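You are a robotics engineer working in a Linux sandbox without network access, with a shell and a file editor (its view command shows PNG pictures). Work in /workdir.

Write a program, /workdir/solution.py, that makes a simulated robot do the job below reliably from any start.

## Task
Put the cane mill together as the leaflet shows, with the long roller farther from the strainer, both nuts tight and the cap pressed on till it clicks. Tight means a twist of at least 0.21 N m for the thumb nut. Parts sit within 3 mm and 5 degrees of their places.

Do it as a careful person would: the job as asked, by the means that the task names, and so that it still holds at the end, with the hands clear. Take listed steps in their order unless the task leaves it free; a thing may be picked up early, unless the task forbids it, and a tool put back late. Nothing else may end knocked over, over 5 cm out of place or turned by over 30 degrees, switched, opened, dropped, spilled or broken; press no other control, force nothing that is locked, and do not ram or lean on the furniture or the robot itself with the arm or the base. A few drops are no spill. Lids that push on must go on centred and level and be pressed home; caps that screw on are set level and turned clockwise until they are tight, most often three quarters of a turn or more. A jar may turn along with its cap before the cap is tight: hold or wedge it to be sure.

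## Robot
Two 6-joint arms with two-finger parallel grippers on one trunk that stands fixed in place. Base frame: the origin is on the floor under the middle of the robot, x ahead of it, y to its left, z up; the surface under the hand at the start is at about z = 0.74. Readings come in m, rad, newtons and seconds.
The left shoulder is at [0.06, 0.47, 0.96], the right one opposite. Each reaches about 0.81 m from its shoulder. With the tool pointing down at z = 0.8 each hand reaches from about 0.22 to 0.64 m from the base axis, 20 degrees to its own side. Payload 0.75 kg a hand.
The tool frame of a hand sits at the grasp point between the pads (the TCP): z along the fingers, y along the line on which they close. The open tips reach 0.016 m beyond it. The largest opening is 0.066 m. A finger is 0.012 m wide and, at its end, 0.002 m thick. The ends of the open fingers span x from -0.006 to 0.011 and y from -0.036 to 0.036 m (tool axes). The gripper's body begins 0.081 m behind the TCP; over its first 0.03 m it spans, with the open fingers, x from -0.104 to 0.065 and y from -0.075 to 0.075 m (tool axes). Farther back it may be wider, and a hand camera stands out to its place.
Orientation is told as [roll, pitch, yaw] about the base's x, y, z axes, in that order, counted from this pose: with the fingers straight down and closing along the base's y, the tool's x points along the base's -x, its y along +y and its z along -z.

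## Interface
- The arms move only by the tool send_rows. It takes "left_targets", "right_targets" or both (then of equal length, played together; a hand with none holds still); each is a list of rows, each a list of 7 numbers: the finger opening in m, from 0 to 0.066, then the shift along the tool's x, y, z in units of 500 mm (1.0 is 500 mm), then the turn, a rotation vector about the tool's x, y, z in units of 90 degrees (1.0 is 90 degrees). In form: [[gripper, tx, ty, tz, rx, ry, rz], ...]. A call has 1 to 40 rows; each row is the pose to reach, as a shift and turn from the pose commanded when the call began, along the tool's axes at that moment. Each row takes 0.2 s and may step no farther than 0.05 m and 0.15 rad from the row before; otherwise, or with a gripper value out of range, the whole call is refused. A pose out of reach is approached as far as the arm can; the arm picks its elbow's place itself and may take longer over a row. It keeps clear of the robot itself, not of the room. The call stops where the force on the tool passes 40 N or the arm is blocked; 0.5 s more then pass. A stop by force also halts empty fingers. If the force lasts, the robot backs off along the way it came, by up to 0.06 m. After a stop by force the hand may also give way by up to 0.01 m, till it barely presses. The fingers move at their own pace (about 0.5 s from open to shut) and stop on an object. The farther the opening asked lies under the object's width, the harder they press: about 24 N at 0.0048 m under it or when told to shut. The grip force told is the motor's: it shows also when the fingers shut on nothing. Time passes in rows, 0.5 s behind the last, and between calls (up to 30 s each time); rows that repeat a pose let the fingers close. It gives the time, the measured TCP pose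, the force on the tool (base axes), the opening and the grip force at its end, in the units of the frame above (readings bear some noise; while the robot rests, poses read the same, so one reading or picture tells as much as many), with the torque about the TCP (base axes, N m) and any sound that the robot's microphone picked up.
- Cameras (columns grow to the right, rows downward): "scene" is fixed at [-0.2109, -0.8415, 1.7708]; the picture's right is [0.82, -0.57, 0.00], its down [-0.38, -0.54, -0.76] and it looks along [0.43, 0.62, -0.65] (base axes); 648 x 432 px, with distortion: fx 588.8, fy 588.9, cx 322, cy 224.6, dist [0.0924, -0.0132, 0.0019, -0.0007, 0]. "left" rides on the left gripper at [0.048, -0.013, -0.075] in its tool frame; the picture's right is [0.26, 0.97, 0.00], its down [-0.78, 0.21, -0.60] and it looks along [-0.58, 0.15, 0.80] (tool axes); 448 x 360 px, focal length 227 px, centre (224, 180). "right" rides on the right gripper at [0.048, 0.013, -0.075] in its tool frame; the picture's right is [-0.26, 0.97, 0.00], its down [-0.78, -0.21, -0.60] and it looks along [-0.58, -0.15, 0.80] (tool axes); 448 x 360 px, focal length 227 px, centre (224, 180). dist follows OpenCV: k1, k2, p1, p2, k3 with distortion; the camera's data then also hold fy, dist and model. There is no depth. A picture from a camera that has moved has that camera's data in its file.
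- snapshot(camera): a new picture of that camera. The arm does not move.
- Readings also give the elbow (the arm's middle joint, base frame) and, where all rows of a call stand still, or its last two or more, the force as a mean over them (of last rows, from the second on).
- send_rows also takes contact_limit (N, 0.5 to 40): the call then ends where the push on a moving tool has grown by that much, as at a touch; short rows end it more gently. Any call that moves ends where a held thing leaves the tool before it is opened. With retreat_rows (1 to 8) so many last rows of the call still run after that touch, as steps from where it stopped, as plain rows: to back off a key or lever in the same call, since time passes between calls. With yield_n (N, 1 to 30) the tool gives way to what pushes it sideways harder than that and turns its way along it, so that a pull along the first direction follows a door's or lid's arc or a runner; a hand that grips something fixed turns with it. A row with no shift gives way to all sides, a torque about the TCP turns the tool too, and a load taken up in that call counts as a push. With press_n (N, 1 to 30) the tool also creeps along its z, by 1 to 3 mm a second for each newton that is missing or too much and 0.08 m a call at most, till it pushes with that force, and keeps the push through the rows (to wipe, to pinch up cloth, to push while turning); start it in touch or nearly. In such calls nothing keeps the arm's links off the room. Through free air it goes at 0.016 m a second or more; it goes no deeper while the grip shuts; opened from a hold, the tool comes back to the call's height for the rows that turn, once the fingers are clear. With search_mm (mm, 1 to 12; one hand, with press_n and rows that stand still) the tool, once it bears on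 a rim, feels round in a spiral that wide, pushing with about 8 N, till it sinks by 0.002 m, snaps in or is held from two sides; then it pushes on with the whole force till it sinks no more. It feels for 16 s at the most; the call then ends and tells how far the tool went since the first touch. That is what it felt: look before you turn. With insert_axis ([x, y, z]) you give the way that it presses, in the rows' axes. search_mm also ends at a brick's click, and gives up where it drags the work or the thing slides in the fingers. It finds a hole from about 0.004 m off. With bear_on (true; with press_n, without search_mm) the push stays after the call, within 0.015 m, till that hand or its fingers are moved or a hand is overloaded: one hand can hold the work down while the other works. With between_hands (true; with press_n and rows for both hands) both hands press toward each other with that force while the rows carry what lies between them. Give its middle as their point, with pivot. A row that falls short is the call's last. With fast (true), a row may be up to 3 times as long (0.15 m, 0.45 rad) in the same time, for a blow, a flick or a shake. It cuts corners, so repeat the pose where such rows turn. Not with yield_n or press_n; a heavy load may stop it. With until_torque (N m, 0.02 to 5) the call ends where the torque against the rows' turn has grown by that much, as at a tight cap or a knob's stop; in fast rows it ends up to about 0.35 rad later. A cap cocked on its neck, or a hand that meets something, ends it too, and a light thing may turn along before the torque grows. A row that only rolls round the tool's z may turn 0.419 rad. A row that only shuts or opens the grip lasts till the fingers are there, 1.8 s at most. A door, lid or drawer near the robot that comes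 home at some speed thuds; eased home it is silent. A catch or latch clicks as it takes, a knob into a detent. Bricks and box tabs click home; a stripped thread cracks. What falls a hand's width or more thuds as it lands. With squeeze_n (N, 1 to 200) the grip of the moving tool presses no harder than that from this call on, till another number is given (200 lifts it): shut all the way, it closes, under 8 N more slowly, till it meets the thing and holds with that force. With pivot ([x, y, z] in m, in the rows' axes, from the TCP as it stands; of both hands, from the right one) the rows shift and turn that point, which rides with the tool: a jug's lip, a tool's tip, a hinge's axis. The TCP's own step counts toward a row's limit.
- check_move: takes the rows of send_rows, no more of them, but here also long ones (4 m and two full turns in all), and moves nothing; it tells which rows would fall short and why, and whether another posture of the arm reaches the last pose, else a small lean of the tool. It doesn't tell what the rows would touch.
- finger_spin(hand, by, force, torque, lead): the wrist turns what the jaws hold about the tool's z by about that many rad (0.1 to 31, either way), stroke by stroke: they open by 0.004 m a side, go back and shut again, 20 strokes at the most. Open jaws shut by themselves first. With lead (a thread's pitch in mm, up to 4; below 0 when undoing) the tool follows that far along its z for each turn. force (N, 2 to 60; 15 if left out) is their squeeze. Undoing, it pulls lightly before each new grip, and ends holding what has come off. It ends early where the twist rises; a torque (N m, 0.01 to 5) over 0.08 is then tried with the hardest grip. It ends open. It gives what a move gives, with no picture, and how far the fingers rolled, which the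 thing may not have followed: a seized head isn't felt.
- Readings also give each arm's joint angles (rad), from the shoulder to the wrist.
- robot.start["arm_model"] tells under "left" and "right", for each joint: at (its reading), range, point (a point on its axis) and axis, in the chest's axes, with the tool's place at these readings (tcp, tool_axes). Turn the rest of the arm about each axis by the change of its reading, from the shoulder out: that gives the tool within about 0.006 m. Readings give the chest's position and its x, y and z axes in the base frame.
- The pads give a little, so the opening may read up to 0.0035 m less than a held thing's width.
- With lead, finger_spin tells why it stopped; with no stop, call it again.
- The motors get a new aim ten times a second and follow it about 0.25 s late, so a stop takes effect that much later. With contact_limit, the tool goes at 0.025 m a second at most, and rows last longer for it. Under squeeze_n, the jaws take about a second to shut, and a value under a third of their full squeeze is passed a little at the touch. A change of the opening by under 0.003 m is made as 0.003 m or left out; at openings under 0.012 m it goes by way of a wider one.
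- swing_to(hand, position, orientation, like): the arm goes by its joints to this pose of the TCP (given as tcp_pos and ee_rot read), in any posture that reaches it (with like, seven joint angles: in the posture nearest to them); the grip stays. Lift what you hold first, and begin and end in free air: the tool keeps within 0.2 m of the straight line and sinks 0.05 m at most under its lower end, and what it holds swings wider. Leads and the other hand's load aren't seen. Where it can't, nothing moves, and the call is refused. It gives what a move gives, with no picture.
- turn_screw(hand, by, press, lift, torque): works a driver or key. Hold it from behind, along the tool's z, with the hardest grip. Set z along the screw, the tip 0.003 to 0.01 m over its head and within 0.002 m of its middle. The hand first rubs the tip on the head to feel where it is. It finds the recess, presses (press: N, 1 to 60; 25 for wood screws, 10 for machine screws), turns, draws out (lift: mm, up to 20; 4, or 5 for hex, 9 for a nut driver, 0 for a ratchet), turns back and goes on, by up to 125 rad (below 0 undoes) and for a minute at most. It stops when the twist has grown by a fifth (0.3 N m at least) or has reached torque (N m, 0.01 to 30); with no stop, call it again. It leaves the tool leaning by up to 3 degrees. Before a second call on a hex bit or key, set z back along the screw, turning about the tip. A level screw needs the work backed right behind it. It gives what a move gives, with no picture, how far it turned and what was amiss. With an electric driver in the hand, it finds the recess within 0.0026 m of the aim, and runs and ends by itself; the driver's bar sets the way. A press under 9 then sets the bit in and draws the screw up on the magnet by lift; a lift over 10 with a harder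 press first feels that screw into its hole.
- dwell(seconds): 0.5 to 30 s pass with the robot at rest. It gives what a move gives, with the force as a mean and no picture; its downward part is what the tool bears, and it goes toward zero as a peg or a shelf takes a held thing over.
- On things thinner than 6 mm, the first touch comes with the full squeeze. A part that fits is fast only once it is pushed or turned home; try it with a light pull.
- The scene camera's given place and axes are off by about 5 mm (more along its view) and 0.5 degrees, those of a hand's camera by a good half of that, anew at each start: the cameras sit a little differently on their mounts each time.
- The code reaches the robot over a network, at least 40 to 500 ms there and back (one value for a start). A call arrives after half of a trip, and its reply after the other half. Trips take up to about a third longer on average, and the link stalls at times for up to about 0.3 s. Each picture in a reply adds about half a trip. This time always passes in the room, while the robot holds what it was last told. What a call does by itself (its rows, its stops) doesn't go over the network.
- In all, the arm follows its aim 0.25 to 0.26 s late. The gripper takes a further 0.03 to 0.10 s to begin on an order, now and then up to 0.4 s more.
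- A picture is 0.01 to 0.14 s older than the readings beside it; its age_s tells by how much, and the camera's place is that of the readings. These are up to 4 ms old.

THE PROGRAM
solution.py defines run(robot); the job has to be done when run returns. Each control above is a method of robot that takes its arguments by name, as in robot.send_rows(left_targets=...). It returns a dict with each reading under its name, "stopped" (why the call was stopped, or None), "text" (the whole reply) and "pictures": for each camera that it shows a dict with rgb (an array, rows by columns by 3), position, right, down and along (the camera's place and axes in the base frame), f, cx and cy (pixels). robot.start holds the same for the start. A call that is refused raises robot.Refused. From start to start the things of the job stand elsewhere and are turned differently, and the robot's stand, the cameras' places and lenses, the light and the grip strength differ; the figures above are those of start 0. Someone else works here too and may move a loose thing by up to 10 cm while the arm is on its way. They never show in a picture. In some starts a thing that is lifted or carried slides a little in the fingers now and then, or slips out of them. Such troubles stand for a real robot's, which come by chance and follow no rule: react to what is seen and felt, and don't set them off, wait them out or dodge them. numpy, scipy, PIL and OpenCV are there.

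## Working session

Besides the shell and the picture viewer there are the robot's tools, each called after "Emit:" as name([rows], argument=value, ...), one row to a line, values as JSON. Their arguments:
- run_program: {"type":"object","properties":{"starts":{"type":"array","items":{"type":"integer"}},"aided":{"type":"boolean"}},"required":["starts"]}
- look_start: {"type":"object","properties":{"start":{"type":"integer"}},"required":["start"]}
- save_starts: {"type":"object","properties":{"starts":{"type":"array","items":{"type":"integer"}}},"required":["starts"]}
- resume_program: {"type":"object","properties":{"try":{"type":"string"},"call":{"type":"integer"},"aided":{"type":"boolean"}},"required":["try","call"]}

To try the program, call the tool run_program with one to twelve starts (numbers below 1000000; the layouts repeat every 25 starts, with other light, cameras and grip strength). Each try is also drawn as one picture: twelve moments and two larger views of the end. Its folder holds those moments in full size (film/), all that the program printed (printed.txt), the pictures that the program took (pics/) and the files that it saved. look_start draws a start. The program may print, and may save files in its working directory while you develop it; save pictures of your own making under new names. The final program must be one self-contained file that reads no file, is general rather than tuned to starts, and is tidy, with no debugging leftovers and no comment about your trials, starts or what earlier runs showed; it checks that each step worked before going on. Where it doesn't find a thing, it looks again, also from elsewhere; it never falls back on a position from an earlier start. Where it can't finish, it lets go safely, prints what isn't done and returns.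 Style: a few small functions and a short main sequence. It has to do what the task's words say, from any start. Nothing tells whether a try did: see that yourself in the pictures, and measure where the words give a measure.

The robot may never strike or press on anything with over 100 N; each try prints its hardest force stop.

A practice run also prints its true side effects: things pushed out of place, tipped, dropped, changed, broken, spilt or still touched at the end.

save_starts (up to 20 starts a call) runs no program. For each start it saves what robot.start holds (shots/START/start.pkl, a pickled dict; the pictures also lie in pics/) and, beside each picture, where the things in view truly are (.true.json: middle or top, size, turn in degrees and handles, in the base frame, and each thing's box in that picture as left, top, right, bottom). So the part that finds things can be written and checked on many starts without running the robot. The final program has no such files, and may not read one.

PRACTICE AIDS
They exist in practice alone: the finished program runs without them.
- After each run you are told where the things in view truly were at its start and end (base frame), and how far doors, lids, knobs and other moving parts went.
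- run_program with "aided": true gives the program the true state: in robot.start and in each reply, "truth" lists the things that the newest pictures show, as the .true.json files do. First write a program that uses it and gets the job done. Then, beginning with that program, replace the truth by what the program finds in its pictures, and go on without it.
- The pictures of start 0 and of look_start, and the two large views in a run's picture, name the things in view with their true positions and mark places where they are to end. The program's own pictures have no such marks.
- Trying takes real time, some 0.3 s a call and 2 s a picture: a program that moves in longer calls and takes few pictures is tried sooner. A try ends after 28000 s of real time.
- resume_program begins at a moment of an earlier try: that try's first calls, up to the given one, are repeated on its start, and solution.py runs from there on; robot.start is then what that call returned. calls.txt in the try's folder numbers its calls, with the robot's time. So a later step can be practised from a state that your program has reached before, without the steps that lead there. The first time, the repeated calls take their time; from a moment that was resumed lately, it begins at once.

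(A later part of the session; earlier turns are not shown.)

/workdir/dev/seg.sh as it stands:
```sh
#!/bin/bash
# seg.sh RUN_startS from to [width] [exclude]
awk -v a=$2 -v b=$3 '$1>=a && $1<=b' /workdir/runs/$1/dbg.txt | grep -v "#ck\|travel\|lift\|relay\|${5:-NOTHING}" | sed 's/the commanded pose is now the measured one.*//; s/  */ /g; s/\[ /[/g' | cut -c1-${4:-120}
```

Emit:
run_program(starts=[100,103,110,111,112,118,119,120,121,122,123,124], aided=true)

```text
start 100: the program ran to its end; ended at 3090 s after 1166 calls; force stops 0; side effects: none; picture: runs/042_start100/film.png
truly, at the start (base frame, m): bronze bush middle [0.279, 0.368, 0.75], turned 166.0 degrees; bronze bush middle [0.26, 0.181, 0.75], turned 149.0 degrees; bronze bush middle [0.309, 0.099, 0.75], turned -133.0 degrees; bronze bush middle [0.314, -0.17, 0.75], turned 37.0 degrees; juice strainer middle [0.602, 0.102, 0.76], turned 83.0 degrees; feed guide middle [0.264, -0.047, 0.78], turned -53.0 degrees; long roller middle [0.364, 0.448, 0.818], turned 58.0 degrees; mill gear middle [0.473, -0.22, 0.751], turned 153.0 degrees; short roller middle [0.476, 0.466, 0.804], turned -76.0 degrees; mill gear middle [0.312, -0.312, 0.751], turned -151.0 degrees; mill bridge middle [0.447, 0.295, 0.745], turned -90.0 degrees; mill crank middle [0.483, -0.418, 0.769], turned -38.0 degrees; thumb nut middle [0.35, 0.249, 0.748], turned -100.0 degrees; thumb nut middle [0.598, -0.006, 0.748], turned -81.0 degrees; shaft cap middle [0.482, -0.304, 0.748], turned 124.0 degrees; cane mill base middle [0.452, 0.0, 0.82], turned -90.0 degrees
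truly, at the end (base frame, m): juice strainer middle [0.424, -0.072, 0.792], turned 65.0 degrees; feed guide middle [0.421, 0.0, 0.824], turned -90.0 degrees; long roller middle [0.47, 0.027, 0.868], turned -134.0 degrees; mill gear middle [0.47, -0.028, 0.907], turned 32.0 degrees; short roller middle [0.47, -0.027, 0.854], turned 125.0 degrees; mill gear middle [0.47, 0.027, 0.907], turned -47.0 degrees; mill bridge middle [0.47, -0.001, 0.881], turned -90.0 degrees; mill crank middle [0.448, -0.448, 0.753], turned -27.0 degrees; thumb nut middle [0.47, 0.092, 0.895], turned -51.0 degrees; thumb nut middle [0.47, -0.092, 0.895], turned -78.0 degrees; shaft cap middle [0.482, -0.304, 0.748], turned 124.0 degrees; roller holder middle [0.53, 0.275, 0.752], turned -90.0 degrees
crank: stopped in row 6 (right hand): the held thing left the tool; the commanded pose is now the measured one
crank: the crank is nowhere to be seen
crank: the crank is nowhere to be seen
crank: the crank is nowhere to be seen
crank: the crank is nowhere to be seen
crank: the crank is nowhere to be seen
FAILED 13 crank
calls 1166 real s 3831 cpu 264

start 103: the program ran to its end; ended at 3874 s after 1309 calls; force stops 0; side effects: none; picture: runs/042_start103/film.png
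truly, at the start (base frame, m): bronze bush middle [0.309, -0.106, 0.75], turned -4.0 degrees; bronze bush middle [0.313, 0.203, 0.75], turned 179.0 degrees; bronze bush middle [0.454, -0.206, 0.75], turned 18.0 degrees; bronze bush middle [0.366, -0.332, 0.75], turned 105.0 degrees; juice strainer middle [0.632, -0.037, 0.76], turned -81.0 degrees; feed guide middle [0.334, 0.021, 0.78], turned 117.0 degrees; long roller middle [0.688, 0.222, 0.818], turned -78.0 degrees; mill gear middle [0.636, -0.383, 0.751], turned 107.0 degrees; short roller middle [0.404, 0.386, 0.804], turned 83.0 degrees; mill gear middle [0.331, -0.202, 0.751], turned 69.0 degrees; mill bridge middle [0.393, 0.194, 0.745], turned -95.0 degrees; mill crank middle [0.53, -0.297, 0.769], turned 90.0 degrees; thumb nut middle [0.3, 0.346, 0.748], turned -176.0 degrees; thumb nut middle [0.314, -0.296, 0.748], turned -171.0 degrees; shaft cap middle [0.584, -0.481, 0.748], turned -50.0 degrees; cane mill base middle [0.502, -0.05, 0.82], turned -90.0 degrees
truly, at the end (base frame, m): bronze bush middle [0.52, -0.023, 0.885], turned -49.0 degrees; bronze bush middle [0.52, -0.077, 0.886], turned -32.0 degrees; juice strainer middle [0.475, -0.122, 0.792], turned 171.0 degrees; feed guide middle [0.471, -0.051, 0.824], turned -89.0 degrees; long roller middle [0.52, -0.023, 0.868], turned -59.0 degrees; mill gear middle [0.636, -0.383, 0.751], turned 107.0 degrees; short roller middle [0.52, -0.077, 0.854], turned -66.0 degrees; mill gear middle [0.331, -0.202, 0.751], turned 69.0 degrees; mill bridge middle [0.52, -0.05, 0.881], turned -90.0 degrees; mill crank middle [0.531, -0.299, 0.769], turned 89.0 degrees; thumb nut middle [0.684, -0.171, 0.748], turned -130.0 degrees; thumb nut middle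 [0.52, 0.042, 0.895], turned -114.0 degrees; shaft cap middle [0.584, -0.481, 0.748], turned -50.0 degrees
long roller: stopped in row 13 (left hand): the arm was blocked; the commanded pose is now the measured one
nut: the fingers missed the nut
nut: the nut is not in its seat
nut: the nut is nowhere to be seen
nut: the nut is nowhere to be seen
nut: the nut is nowhere to be seen
nut: the nut is not where it was
FAILED 10 nut
calls 1309 real s 4135 cpu 471

start 110: the program ran to its end; ended at 2259 s after 854 calls; force stops 0; side effects: none; picture: runs/042_start110/film.png
truly, at the start (base frame, m): bronze bush middle [0.312, 0.246, 0.75], turned 20.0 degrees; bronze bush middle [0.395, 0.506, 0.75], turned -145.0 degrees; bronze bush middle [0.575, -0.236, 0.75], turned 63.0 degrees; bronze bush middle [0.355, -0.265, 0.75], turned -57.0 degrees; juice strainer middle [0.339, -0.198, 0.76], turned -43.0 degrees; feed guide middle [0.298, 0.424, 0.78], turned 161.0 degrees; long roller middle [0.277, 0.139, 0.818], turned 66.0 degrees; mill gear middle [0.571, -0.141, 0.751], turned 42.0 degrees; short roller middle [0.456, 0.367, 0.804], turned 48.0 degrees; mill gear middle [0.547, -0.324, 0.751], turned 17.0 degrees; mill bridge middle [0.413, 0.319, 0.745], turned -82.0 degrees; mill crank middle [0.416, -0.202, 0.769], turned -82.0 degrees; thumb nut middle [0.304, 0.339, 0.748], turned -175.0 degrees; thumb nut middle [0.465, -0.305, 0.748], turned -70.0 degrees; shaft cap middle [0.583, -0.058, 0.748], turned -54.0 degrees; cane mill base middle [0.452, 0.05, 0.82], turned -90.0 degrees
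truly, at the end (base frame, m): bronze bush middle [0.469, 0.076, 0.886], turned 40.0 degrees; bronze bush middle [0.47, 0.023, 0.885], turned 51.0 degrees; juice strainer middle [0.425, -0.021, 0.792], turned 18.0 degrees; feed guide middle [0.421, 0.05, 0.824], turned -91.0 degrees; long roller middle [0.47, 0.077, 0.868], turned 77.0 degrees; mill gear middle [0.47, 0.022, 0.907], turned 58.0 degrees; short roller middle [0.47, 0.023, 0.854], turned 148.0 degrees; mill gear middle [0.47, 0.077, 0.907], turned -13.0 degrees; mill bridge middle [0.47, 0.05, 0.881], turned -89.0 degrees; mill crank middle [0.457, 0.026, 0.947], turned -103.0 degrees; thumb nut middle [0.47, 0.142, 0.895], turned -178.0 degrees; thumb nut middle [0.47, -0.042, 0.895], turned -148.0 degrees; shaft cap middle [0.47, 0.077, 0.944], turned -94.0 degrees; roller holder middle [0.53, 0.325, 0.752], turned -90.0 degrees
bridge: the bridge is not where it was
ALL DONE
calls 854 real s 3316 cpu 87

start 111: the program ran to its end; ended at 1489 s after 543 calls; force stops 0; side effects: none; picture: runs/042_start111/film.png
truly, at the start (base frame, m): bronze bush middle [0.315, 0.272, 0.75], turned 30.0 degrees; bronze bush middle [0.387, 0.196, 0.75], turned -56.0 degrees; bronze bush middle [0.342, 0.113, 0.75], turned -145.0 degrees; bronze bush middle [0.364, -0.328, 0.75], turned 94.0 degrees; juice strainer middle [0.497, 0.104, 0.76], turned 175.0 degrees; feed guide middle [0.34, -0.121, 0.78], turned 106.0 degrees; long roller middle [0.546, 0.042, 0.787], turned 166.0 degrees; mill gear middle [0.647, -0.217, 0.751], turned 63.0 degrees; short roller middle [0.664, -0.038, 0.804], turned -11.0 degrees; mill gear middle [0.492, -0.346, 0.751], turned -4.0 degrees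; mill bridge middle [0.492, 0.311, 0.745], turned -85.0 degrees; mill crank middle [0.444, -0.433, 0.769], turned -175.0 degrees; thumb nut middle [0.415, 0.31, 0.748], turned 85.0 degrees; thumb nut middle [0.342, -0.449, 0.748], turned 98.0 degrees; shaft cap middle [0.299, -0.354, 0.748], turned 110.0 degrees; cane mill base middle [0.502, -0.1, 0.82], turned -90.0 degrees
truly, at the end (base frame, m): bronze bush middle [0.315, 0.272, 0.75], turned 30.0 degrees; juice strainer middle [0.473, -0.174, 0.792], turned 102.0 degrees; feed guide middle [0.47, -0.101, 0.824], turned -90.0 degrees; long roller middle [0.519, -0.073, 0.868], turned -165.0 degrees; mill gear middle [0.647, -0.217, 0.751], turned 63.0 degrees; short roller middle [0.52, -0.128, 0.854], turned 109.0 degrees; mill gear middle [0.492, -0.346, 0.751], turned -4.0 degrees; mill bridge middle [0.272, 0.004, 0.745], turned -150.0 degrees; mill crank middle [0.444, -0.433, 0.769], turned -175.0 degrees; thumb nut middle [0.342, -0.449, 0.748], turned 98.0 degrees; shaft cap middle [0.299, -0.354, 0.748], turned 110.0 degrees
long roller: the long roller cannot be set in as it is held
long roller: a pose is out of reach
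guide: the arm fell short
guide: the arm fell short
bridge: the bridge is not where it was
bridge: no bridge is within reach
bridge: no bridge is within reach
bridge: no bridge is within reach
bridge: no bridge is within reach
bridge: no bridge is within reach
FAILED 6 bridge
calls 543 real s 1538 cpu 197

start 112: the program ran to its end; ended at 2292 s after 876 calls; force stops 0; side effects: none; picture: runs/042_start112/film.png
truly, at the start (base frame, m): bronze bush middle [0.282, 0.433, 0.75], turned -29.0 degrees; bronze bush middle [0.278, 0.107, 0.75], turned -126.0 degrees; bronze bush middle [0.289, 0.301, 0.75], turned 165.0 degrees; bronze bush middle [0.283, -0.185, 0.75], turned -18.0 degrees; juice strainer middle [0.247, 0.006, 0.76], turned -114.0 degrees; feed guide middle [0.636, 0.052, 0.78], turned -47.0 degrees; long roller middle [0.672, 0.144, 0.818], turned 131.0 degrees; mill gear middle [0.38, -0.173, 0.751], turned -106.0 degrees; short roller middle [0.356, 0.21, 0.775], turned 92.0 degrees; mill gear middle [0.271, -0.308, 0.751], turned -30.0 degrees; mill bridge middle [0.365, 0.275, 0.745], turned -90.0 degrees; mill crank middle [0.526, -0.091, 0.769], turned 88.0 degrees; thumb nut middle [0.284, 0.363, 0.748], turned -42.0 degrees; thumb nut middle [0.394, -0.291, 0.748], turned -3.0 degrees; shaft cap middle [0.235, -0.077, 0.748], turned 155.0 degrees; cane mill base middle [0.402, 0.0, 0.82], turned -90.0 degrees
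truly, at the end (base frame, m): juice strainer middle [0.373, -0.071, 0.792], turned -38.0 degrees; feed guide middle [0.37, 0.0, 0.824], turned -91.0 degrees; long roller middle [0.419, 0.027, 0.868], turned 51.0 degrees; mill gear middle [0.42, -0.027, 0.907], turned -63.0 degrees; short roller middle [0.42, -0.026, 0.854], turned -66.0 degrees; mill gear middle [0.419, 0.028, 0.907], turned -129.0 degrees; mill bridge middle [0.419, 0.001, 0.881], turned -90.0 degrees; mill crank middle [0.453, 0.069, 0.945], turned 51.0 degrees; thumb nut middle [0.419, 0.092, 0.895], turned -170.0 degrees; thumb nut middle [0.42, -0.092, 0.895], turned 116.0 degrees; shaft cap middle [0.419, 0.028, 0.944], turned -120.0 degrees; roller holder middle [0.488, 0.279, 0.752], turned -92.0 degrees
bush: the bush is not where it was
ALL DONE
calls 876 real s 3491 cpu 150

start 118: the program ran to its end; ended at 3142 s after 1054 calls; force stops 0; side effects: none; picture: runs/042_start118/film.png
truly, at the start (base frame, m): bronze bush middle [0.335, 0.042, 0.75], turned -138.0 degrees; bronze bush middle [0.29, 0.152, 0.75], turned 3.0 degrees; bronze bush middle [0.333, -0.249, 0.75], turned -143.0 degrees; bronze bush middle [0.266, -0.143, 0.75], turned 54.0 degrees; juice strainer middle [0.614, -0.025, 0.76], turned -110.0 degrees; feed guide middle [0.586, -0.179, 0.78], turned 55.0 degrees; long roller middle [0.535, 0.393, 0.764], turned 6.0 degrees; mill gear middle [0.547, -0.334, 0.751], turned 91.0 degrees; short roller middle [0.593, 0.035, 0.764], turned -172.0 degrees; mill gear middle [0.422, -0.314, 0.751], turned -162.0 degrees; mill bridge middle [0.398, 0.277, 0.745], turned -78.0 degrees; mill crank middle [0.35, -0.473, 0.769], turned 122.0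 degrees; thumb nut middle [0.271, -0.021, 0.748], turned 49.0 degrees; thumb nut middle [0.329, -0.124, 0.748], turned -108.0 degrees; cane mill base middle [0.452, -0.1, 0.82], turned -90.0 degrees; roller holder middle [0.579, 0.205, 0.752], turned -83.0 degrees
truly, at the end (base frame, m): bronze bush middle [0.29, 0.152, 0.75], turned 3.0 degrees; bronze bush middle [0.266, -0.143, 0.75], turned 54.0 degrees; juice strainer middle [0.424, -0.172, 0.792], turned 139.0 degrees; feed guide middle [0.664, -0.303, 0.781], turned -73.0 degrees; long roller middle [0.469, -0.127, 0.868], turned 160.0 degrees; mill gear middle [0.547, -0.334, 0.751], turned 91.0 degrees; mill gear middle [0.422, -0.314, 0.751], turned -162.0 degrees; mill bridge middle [0.398, 0.277, 0.745], turned -78.0 degrees; mill crank middle [0.35, -0.473, 0.769], turned 122.0 degrees; thumb nut middle [0.271, -0.021, 0.748], turned 49.0 degrees; thumb nut middle [0.329, -0.124, 0.748], turned -108.0 degrees; shaft cap middle [0.46, -0.518, 0.748], turned 55.0 degrees
long roller: the long roller cannot be set in as it is held
guide: stopped in row 17 (right hand): the held thing left the tool; the commanded pose is now the measured one
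guide: the guide is nowhere to be seen
guide: the guide is nowhere to be seen
guide: the guide is nowhere to be seen
guide: the guide is nowhere to be seen
guide: the guide is nowhere to be seen
FAILED 5 guide
calls 1054 real s 2837 cpu 472

start 119: the program ran to its end; ended at 1384 s after 473 calls; force stops 0; side effects: none; picture: runs/042_start119/film.png
truly, at the start (base frame, m): bronze bush middle [0.359, 0.262, 0.75], turned 82.0 degrees; bronze bush middle [0.396, 0.337, 0.75], turned 129.0 degrees; bronze bush middle [0.533, -0.463, 0.75], turned -27.0 degrees; bronze bush middle [0.36, -0.289, 0.75], turned 138.0 degrees; juice strainer middle [0.394, -0.033, 0.76], turned -154.0 degrees; feed guide middle [0.417, 0.2, 0.78], turned 95.0 degrees; long roller middle [0.493, 0.247, 0.818], turned -138.0 degrees; mill gear middle [0.682, -0.334, 0.751], turned 50.0 degrees; short roller middle [0.682, 0.091, 0.804], turned -53.0 degrees; mill gear middle [0.449, -0.297, 0.751], turned -138.0 degrees; mill bridge middle [0.53, 0.25, 0.745], turned -93.0 degrees; mill crank middle [0.582, -0.184, 0.769], turned -24.0 degrees; thumb nut middle [0.51, 0.4, 0.748], turned -107.0 degrees; thumb nut middle [0.481, -0.196, 0.748], turned 4.0 degrees; shaft cap middle [0.393, -0.158, 0.748], turned 172.0 degrees; cane mill base middle [0.552, 0.0, 0.82], turned -90.0 degrees
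truly, at the end (base frame, m): bronze bush middle [0.359, 0.262, 0.75], turned 82.0 degrees; bronze bush middle [0.396, 0.337, 0.75], turned 129.0 degrees; juice strainer middle [0.52, -0.074, 0.792], turned -171.0 degrees; feed guide middle [0.518, -0.002, 0.824], turned -91.0 degrees; long roller middle [0.568, 0.025, 0.868], turned 126.0 degrees; mill gear middle [0.682, -0.334, 0.751], turned 50.0 degrees; short roller middle [0.568, -0.03, 0.854], turned -124.0 degrees; mill gear middle [0.449, -0.297, 0.751], turned -138.0 degrees; mill bridge middle [0.53, 0.25, 0.745], turned -93.0 degrees; mill crank middle [0.582, -0.184, 0.769], turned -24.0 degrees; thumb nut middle [0.51, 0.4, 0.748], turned -107.0 degrees; thumb nut middle [0.481, -0.196, 0.748], turned 4.0 degrees; shaft cap middle [0.393, -0.158, 0.748], turned 172.0 degrees
bush: stopped in row 5 (right hand): the held thing left the tool; the commanded pose is now the measured one
bush: stopped in row 6 (right hand): the held thing left the tool; the commanded pose is now the measured one
bridge: no bridge is within reach
bridge: no bridge is within reach
bridge: no bridge is within reach
bridge: no bridge is within reach
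bridge: no bridge is within reach
bridge: no bridge is within reach
FAILED 6 bridge
calls 473 real s 1386 cpu 132

start 120: the program ran to its end; ended at 925 s after 343 calls; force stops 0; side effects: none; picture: runs/042_start120/film.png
truly, at the start (base frame, m): bronze bush middle [0.345, 0.463, 0.75], turned 133.0 degrees; bronze bush middle [0.316, 0.066, 0.75], turned -137.0 degrees; bronze bush middle [0.351, -0.108, 0.75], turned 140.0 degrees; bronze bush middle [0.455, -0.171, 0.75], turned 66.0 degrees; juice strainer middle [0.348, -0.223, 0.76], turned -47.0 degrees; feed guide middle [0.666, 0.076, 0.78], turned -90.0 degrees; long roller middle [0.545, 0.483, 0.818], turned -145.0 degrees; mill gear middle [0.56, -0.361, 0.751], turned 30.0 degrees; short roller middle [0.342, 0.148, 0.804], turned -172.0 degrees; mill gear middle [0.426, -0.323, 0.751], turned -95.0 degrees; mill bridge middle [0.485, 0.304, 0.745], turned -99.0 degrees; mill crank middle [0.566, -0.243, 0.769], turned 1.0 degrees; thumb nut middle [0.4, 0.286, 0.748], turned 147.0 degrees; thumb nut middle [0.648, -0.129, 0.748], turned 46.0 degrees; shaft cap middle [0.393, 0.013, 0.748], turned 82.0 degrees; cane mill base middle [0.502, 0.05, 0.82], turned -90.0 degrees
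truly, at the end (base frame, m): bronze bush middle [0.345, 0.463, 0.75], turned 133.0 degrees; bronze bush middle [0.455, -0.171, 0.75], turned 66.0 degrees; feed guide middle [0.665, 0.073, 0.78], turned -90.0 degrees; long roller middle [0.52, 0.077, 0.868], turned 102.0 degrees; mill gear middle [0.56, -0.361, 0.751], turned 30.0 degrees; short roller middle [0.519, 0.023, 0.854], turned -67.0 degrees; mill gear middle [0.426, -0.323, 0.751], turned -95.0 degrees; mill bridge middle [0.485, 0.304, 0.745], turned -99.0 degrees; mill crank middle [0.566, -0.243, 0.769], turned 1.0 degrees; thumb nut middle [0.4, 0.286, 0.748], turned 147.0 degrees; roller holder middle [0.58, 0.325, 0.752], turned -90.0 degrees
bush: the guide is not in the fingers
guide: no guide is within reach
guide: no guide is within reach
guide: no guide is within reach
guide: no guide is within reach
guide: no guide is within reach
guide: no guide is within reach
FAILED 5 guide
calls 343 real s 886 cpu 80

start 121: the program ran to its end; ended at 2868 s after 1037 calls; force stops 0; side effects: none; picture: runs/042_start121/film.png
truly, at the start (base frame, m): bronze bush middle [0.482, 0.169, 0.75], turned 113.0 degrees; bronze bush middle [0.319, 0.222, 0.75], turned 69.0 degrees; bronze bush middle [0.33, -0.452, 0.75], turned -26.0 degrees; bronze bush middle [0.322, -0.119, 0.75], turned 73.0 degrees; juice strainer middle [0.364, -0.013, 0.76], turned 124.0 degrees; feed guide middle [0.367, 0.143, 0.78], turned 66.0 degrees; long roller middle [0.511, 0.283, 0.764], turned -109.0 degrees; mill gear middle [0.444, -0.348, 0.751], turned 6.0 degrees; short roller middle [0.399, 0.251, 0.804], turned 104.0 degrees; mill gear middle [0.345, -0.35, 0.751], turned -53.0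 degrees; mill bridge middle [0.57, 0.403, 0.745], turned -130.0 degrees; mill crank middle [0.592, -0.246, 0.769], turned -171.0 degrees; thumb nut middle [0.391, 0.351, 0.748], turned 163.0 degrees; thumb nut middle [0.517, -0.339, 0.748], turned 169.0 degrees; shaft cap middle [0.453, -0.242, 0.748], turned 62.0 degrees; cane mill base middle [0.502, -0.05, 0.82], turned -90.0 degrees
truly, at the end (base frame, m): bronze bush middle [0.52, -0.077, 0.885], turned 167.0 degrees; bronze bush middle [0.52, -0.024, 0.885], turned -42.0 degrees; juice strainer middle [0.474, -0.121, 0.792], turned 55.0 degrees; feed guide middle [0.47, -0.05, 0.824], turned -90.0 degrees; long roller middle [0.52, -0.023, 0.868], turned -144.0 degrees; mill gear middle [0.52, -0.023, 0.907], turned 128.0 degrees; short roller middle [0.519, -0.077, 0.854], turned 34.0 degrees; mill gear middle [0.519, -0.077, 0.907], turned -148.0 degrees; mill bridge middle [0.52, -0.05, 0.881], turned -90.0 degrees; mill crank middle [0.477, -0.054, 0.945], turned -144.0 degrees; thumb nut middle [0.52, 0.042, 0.895], turned -30.0 degrees; thumb nut middle [0.52, -0.142, 0.895], turned -125.0 degrees; shaft cap middle [0.52, -0.023, 0.944], turned -56.0 degrees
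strainer: the strainer is not where it was
long roller: the long roller cannot be set in as it is held
long roller: stopped in row 5 (left hand): the held thing left the tool; the commanded pose is now the measured one
long roller: the long roller cannot be set in as it is held
ALL DONE
calls 1037 real s 4114 cpu 166

start 122: the program ran to its end; ended at 2531 s after 914 calls; force stops 0; side effects: none; picture: runs/042_start122/film.png
truly, at the start (base frame, m): bronze bush middle [0.352, 0.15, 0.75], turned -125.0 degrees; bronze bush middle [0.402, 0.281, 0.75], turned 65.0 degrees; bronze bush middle [0.334, -0.127, 0.75], turned -134.0 degrees; bronze bush middle [0.502, -0.162, 0.75], turned -176.0 degrees; juice strainer middle [0.339, 0.063, 0.76], turned -15.0 degrees; feed guide middle [0.447, -0.103, 0.78], turned -8.0 degrees; long roller middle [0.665, 0.36, 0.818], turned 38.0 degrees; mill gear middle [0.643, -0.116, 0.751], turned 180.0 degrees; short roller middle [0.632, 0.164, 0.804], turned 68.0 degrees; mill gear middle [0.511, -0.279, 0.751], turned 92.0 degrees; mill bridge middle [0.488, 0.329, 0.745], turned -90.0 degrees; mill crank middle [0.389, -0.216, 0.769], turned -88.0 degrees; thumb nut middle [0.344, 0.449, 0.748], turned 51.0 degrees; thumb nut middle [0.418, -0.374, 0.748], turned 24.0 degrees; shaft cap middle [0.668, -0.279, 0.748], turned -3.0 degrees; cane mill base middle [0.502, 0.05, 0.82], turned -90.0 degrees
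truly, at the end (base frame, m): juice strainer middle [0.474, -0.022, 0.792], turned -29.0 degrees; feed guide middle [0.471, 0.05, 0.824], turned -90.0 degrees; mill gear middle [0.52, 0.024, 0.907], turned 138.0 degrees; short roller middle [0.52, 0.024, 0.854], turned 137.0 degrees; mill gear middle [0.519, 0.078, 0.907], turned 62.0 degrees; mill bridge middle [0.52, 0.051, 0.881], turned -89.0 degrees; mill crank middle [0.494, 0.03, 0.945], turned -118.0 degrees; thumb nut middle [0.519, 0.142, 0.895], turned 136.0 degrees; thumb nut middle [0.52, -0.042, 0.895], turned 164.0 degrees; shaft cap middle [0.519, 0.077, 0.944], turned 59.0 degrees; roller holder middle [0.58, 0.325, 0.752], turned -90.0 degrees
short roller: stopped in row 6 (left hand): the held thing left the tool; the commanded pose is now the measured one
crank: the crank cannot be set in as it is held
ALL DONE
calls 914 real s 3817 cpu 87

start 123: the program ran to its end; ended at 2185 s after 826 calls; force stops 0; side effects: none; picture: runs/042_start123/film.png
truly, at the start (base frame, m): bronze bush middle [0.446, 0.255, 0.75], turned 150.0 degrees; bronze bush middle [0.527, 0.102, 0.75], turned 100.0 degrees; bronze bush middle [0.418, -0.309, 0.75], turned -78.0 degrees; bronze bush middle [0.25, 0.048, 0.75], turned 18.0 degrees; juice strainer middle [0.304, -0.254, 0.76], turned -76.0 degrees; feed guide middle [0.377, 0.127, 0.78], turned 132.0 degrees; long roller middle [0.621, 0.045, 0.818], turned -36.0 degrees; mill gear middle [0.523, -0.316, 0.751], turned 69.0 degrees; short roller middle [0.477, 0.407, 0.804], turned -157.0 degrees; mill gear middle [0.53, -0.477, 0.751], turned -8.0 degrees; mill bridge middle [0.364, 0.384, 0.745], turned 91.0 degrees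; mill crank middle [0.339, -0.407, 0.769], turned -54.0 degrees; thumb nut middle [0.322, 0.213, 0.748], turned 24.0 degrees; thumb nut middle [0.294, -0.081, 0.748], turned 164.0 degrees; shaft cap middle [0.467, -0.238, 0.748], turned -126.0 degrees; cane mill base middle [0.452, -0.05, 0.82], turned -90.0 degrees
truly, at the end (base frame, m): bronze bush middle [0.469, -0.024, 0.886], turned -99.0 degrees; bronze bush middle [0.47, -0.077, 0.886], turned 106.0 degrees; juice strainer middle [0.424, -0.122, 0.792], turned -51.0 degrees; feed guide middle [0.421, -0.049, 0.824], turned -90.0 degrees; long roller middle [0.469, -0.024, 0.868], turned -5.0 degrees; mill gear middle [0.469, -0.024, 0.907], turned 177.0 degrees; short roller middle [0.47, -0.078, 0.854], turned 48.0 degrees; mill gear middle [0.47, -0.078, 0.907], turned -42.0 degrees; mill bridge middle [0.469, -0.051, 0.881], turned 90.0 degrees; mill crank middle [0.465, -0.076, 0.947], turned -95.0 degrees; thumb nut middle [0.47, 0.042, 0.895], turned 92.0 degrees; thumb nut middle [0.47, -0.142, 0.895], turned 148.0 degrees; shaft cap middle [0.469, -0.024, 0.944], turned 139.0 degrees
ALL DONE
calls 826 real s 3217 cpu 91

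start 124: the program ran to its end; ended at 1972 s after 742 calls; force stops 0; side effects: none; picture: runs/042_start124/film.png
truly, at the start (base frame, m): bronze bush middle [0.469, 0.152, 0.75], turned 174.0 degrees; bronze bush middle [0.439, 0.244, 0.75], turned 104.0 degrees; bronze bush middle [0.467, -0.397, 0.75], turned -139.0 degrees; bronze bush middle [0.338, -0.34, 0.75], turned 21.0 degrees; juice strainer middle [0.647, -0.1, 0.76], turned 149.0 degrees; feed guide middle [0.45, 0.366, 0.78], turned -89.0 degrees; long roller middle [0.546, 0.103, 0.783], turned -77.0 degrees; mill gear middle [0.578, -0.363, 0.751], turned 10.0 degrees; short roller middle [0.317, 0.271, 0.804], turned 56.0 degrees; mill gear middle [0.342, -0.438, 0.751], turned -159.0 degrees; mill bridge middle [0.682, 0.119, 0.745], turned -108.0 degrees; mill crank middle [0.486, -0.274, 0.769], turned 115.0 degrees; thumb nut middle [0.367, -0.01, 0.748], turned 110.0 degrees; thumb nut middle [0.342, -0.128, 0.748], turned -35.0 degrees; shaft cap middle [0.673, -0.386, 0.748], turned -159.0 degrees; cane mill base middle [0.502, -0.05, 0.82], turned -90.0 degrees
truly, at the end (base frame, m): bronze bush middle [0.52, -0.077, 0.885], turned 172.0 degrees; bronze bush middle [0.521, -0.023, 0.885], turned -23.0 degrees; juice strainer middle [0.474, -0.123, 0.792], turned 59.0 degrees; feed guide middle [0.471, -0.05, 0.824], turned -90.0 degrees; long roller middle [0.52, -0.023, 0.868], turned 168.0 degrees; mill gear middle [0.578, -0.363, 0.751], turned 10.0 degrees; short roller middle [0.52, -0.077, 0.854], turned -64.0 degrees; mill gear middle [0.342, -0.438, 0.751], turned -159.0 degrees; mill bridge middle [0.52, -0.05, 0.881], turned 90.0 degrees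; mill crank middle [0.486, -0.274, 0.769], turned 115.0 degrees; thumb nut middle [0.696, -0.038, 0.748], turned -136.0 degrees; thumb nut middle [0.52, 0.042, 0.895], turned -25.0 degrees; shaft cap middle [0.673, -0.386, 0.748], turned -159.0 degrees; roller holder middle [0.544, 0.277, 0.752], turned -87.0 degrees
nut: the fingers missed the nut
nut: the nut is not in its seat
nut: no nut is within reach
nut: no nut is within reach
nut: no nut is within reach
nut: no nut is within reach
FAILED 10 nut
calls 742 real s 2682 cpu 128
```

```bash
cd /workdir; cp -r src dev/src_042
for s in 103 124; do n=$(grep -m1 "fingers missed" runs/042_start$s/dbg.txt | cut -d' ' -f1); dev/seg.sh 042_start$s $((n-32)) $((n+14)) 150 "hand \[" | tail -32; done
```

```text
614 grasp err [0.7 0.9 0.9 5.8 1.8 2.9]
614 TRUTH [0.297, 0.154, 0.748] -157.0 0 [0.74, 0.756]
617 goal merit 1.37
620 mill [-0.3 -0.6 0.2] f 0.66 ERR [-2.3 -2.5 35.2 10.2 -0. -3.4]
622 mill [0.3 -0.5 0.3] f 0.66 ERR [-0.2 -0.1 21.7 -0.7 3.7 16.7]
624 centre [[-0.5, 0.4, 18.9], [0.0, 0.2, 16.5]] [-3.2 4.5 17.8]
624 TRUTH [0.52, -0.143, 0.911] 173.0 0 [0.903, 0.919]
626 sink 11.0 [[1.1, 0.8, 12.9], [0.4, 1.0, 7.5]] [-0.3 -8.5 11.9]
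629 stroke right 56 tilt 0
632 placed [-0. 0.3 7.3 -7.3 0.3 5.2] f 0.63 0.63
632 TRUTH [0.52, -0.142, 0.902] 171.0 0 [0.894, 0.91]
632 turn long roller [0. 0. 0. 3.1 -2.4 -785.4] f 0.00 0 yaw -11
632 TRUTH [0.52, -0.023, 0.868] -59.0 0 [0.79, 0.945]
632 turn short roller [0. 0. 0. 3.1 -2.4 -785.4] f 0.00 0 yaw 160
632 TRUTH [0.52, -0.077, 0.854] -66.0 0 [0.79, 0.917]
639 turned 55 6.4 w 27.7 [-0.5 -1.6 9.1] 0.05
640 HEARD ['heard: thud']
645 SETBACK the fingers missed the nut
658 recheck mill [0.2 0.2 -0.8 -3.3 0.1 -0.5] f 0.65 3339
658 stroke right 56 tilt 0
649 goal merit 1.02
652 mill [-0.7 -0.8 -0.2] f 0.59 ERR [-4.5 -2.9 39. -6. -3.4 1.4]
654 mill [-1.2 -0.6 0.2] f 0.60 ERR [-1.3 0.1 18.8 -2.8 1.7 -0.4]
658 centre [[0.8, 0.2, 18.6], [-0.6, 1.4, 16.7], [-0.4, 1.1, 16.4], [0.9, -1.8, 15.4]] [-14. -5.4 -5.4]
658 TRUTH [0.52, -0.144, 0.91] 101.0 1 [0.902, 0.919]
659 sink 11.0 [[0.5, 0.0, 10.2]] [-8.4 -2.1 -11.9]
661 sink 10.0 [[1.0, -0.0, 8.1]] [-12.9 -7.4 -20.3]
663 stroke right 56 tilt 0
666 placed [-0. 0.1 6.8 -1.9 6.9 30.2] f 0.61 0.67
666 TRUTH [0.52, -0.142, 0.902] 101.0 0 [0.894, 0.91]
666 turn long roller [0. 0. 0. -0. -4.1 -785.4] f 0.00 0 yaw 122
666 TRUTH [0.52, -0.023, 0.868] 168.0 0 [0.79, 0.945]
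666 turn short roller [0. 0. 0. -0. -4.1 -785.4] f 0.00 0 yaw 158
666 TRUTH [0.52, -0.077, 0.854] -64.0 0 [0.79, 0.917]
673 turned 55 6.4 w 29.7 [-2.9 0.8 8.2] 0.03
676 HEARD ['heard: thud']
679 SETBACK the fingers missed the nut
692 recheck mill [0.1 0.3 -0.8 1.6 5.6 -0.4] f 0.54 3284
692 stroke right 56 tilt 0
```

```bash
cd /workdir; grep -A14 DRAG runs/042_start119/dbg.txt | cut -c1-170 | head -50
```

```text
96 ===== DRAG right [-26.6 -24.3   0. ] score 1.12 41
96  travel risk 4.6 34 8
103   pull 8.0 [-3.3 -0.5  1.4] 37.8 
104   pull 16.0 [-16.8  -1.8   3.1] 35.0 
105 STOPPED stopped in row 5 (right hand): the held thing left the tool; the commanded pose is now the measured one ['stopped in row 5 (right hand): the held thing left t
105 SETBACK stopped in row 5 (right hand): the held thing left the tool; the commanded pose is now the measured one
122  recheck mill [-1.9 -1.5  0.1 -1.2  2.2 -5. ] f 0.60 1778
122 #ck 0 real 403
122 ===== DRAG right [-26.6 -24.3   0. ] score 1.12 41
122  travel risk 4.6 34 8
129   pull 8.0 [-1.1 -0.3  0.6] 37.8 
130   pull 16.0 [-8.8 -1.6  2.5] 37.8 
131 STOPPED stopped in row 6 (right hand): the held thing left the tool; the commanded pose is now the measured one ['stopped in row 6 (right hand): the held thing left t
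131 SETBACK stopped in row 6 (right hand): the held thing left the tool; the commanded pose is now the measured one
148  recheck mill [ -2.1  -2.5  -0.2  -0.9   1.  -10.4] f 0.58 1765
148 #ck 0 real 459
148 ===== bush right seat score 1.75 w 31.5 from [ 356.7 -293.3  739.5] tilts [41, 41] t 459.7
148  travel risk 0.3 16 1
151  see [-0.1  0.5  0.6 -0.5  1.8 -1.2] f 0.80
153  see [-0.2 -0.3 -0.2  3.1  0.4 -0.5] f 0.78
155  grasp err [ 0.4  0.2 -0.3  0.9 -1.1  6.9]
155   TRUTH [0.36, -0.289, 0.75] 138.0 0 [0.74, 0.759]
156  lift moment 6.8
```

```bash
cd /workdir; ls; wc -l src/*.py
```

```text
build.py
d.sh
dev
lay.py
lay2.py
pics
plot.py
runs
shots
solution.py
src
start0
v
   107 src/a_geom.py
    94 src/b_shape.py
    71 src/c_parts.py
   129 src/d_fit.py
   128 src/e_kin.py
   115 src/e_room.py
   238 src/f_arm.py
   218 src/g_plan.py
    70 src/h_calib.py
   165 src/i_cell.py
   182 src/j_find.py
   166 src/k_hold.py
   140 src/l_survey.py
   188 src/m_steps.py
   110 src/n_nuts.py
   149 src/o_main.py
  2270 total
```

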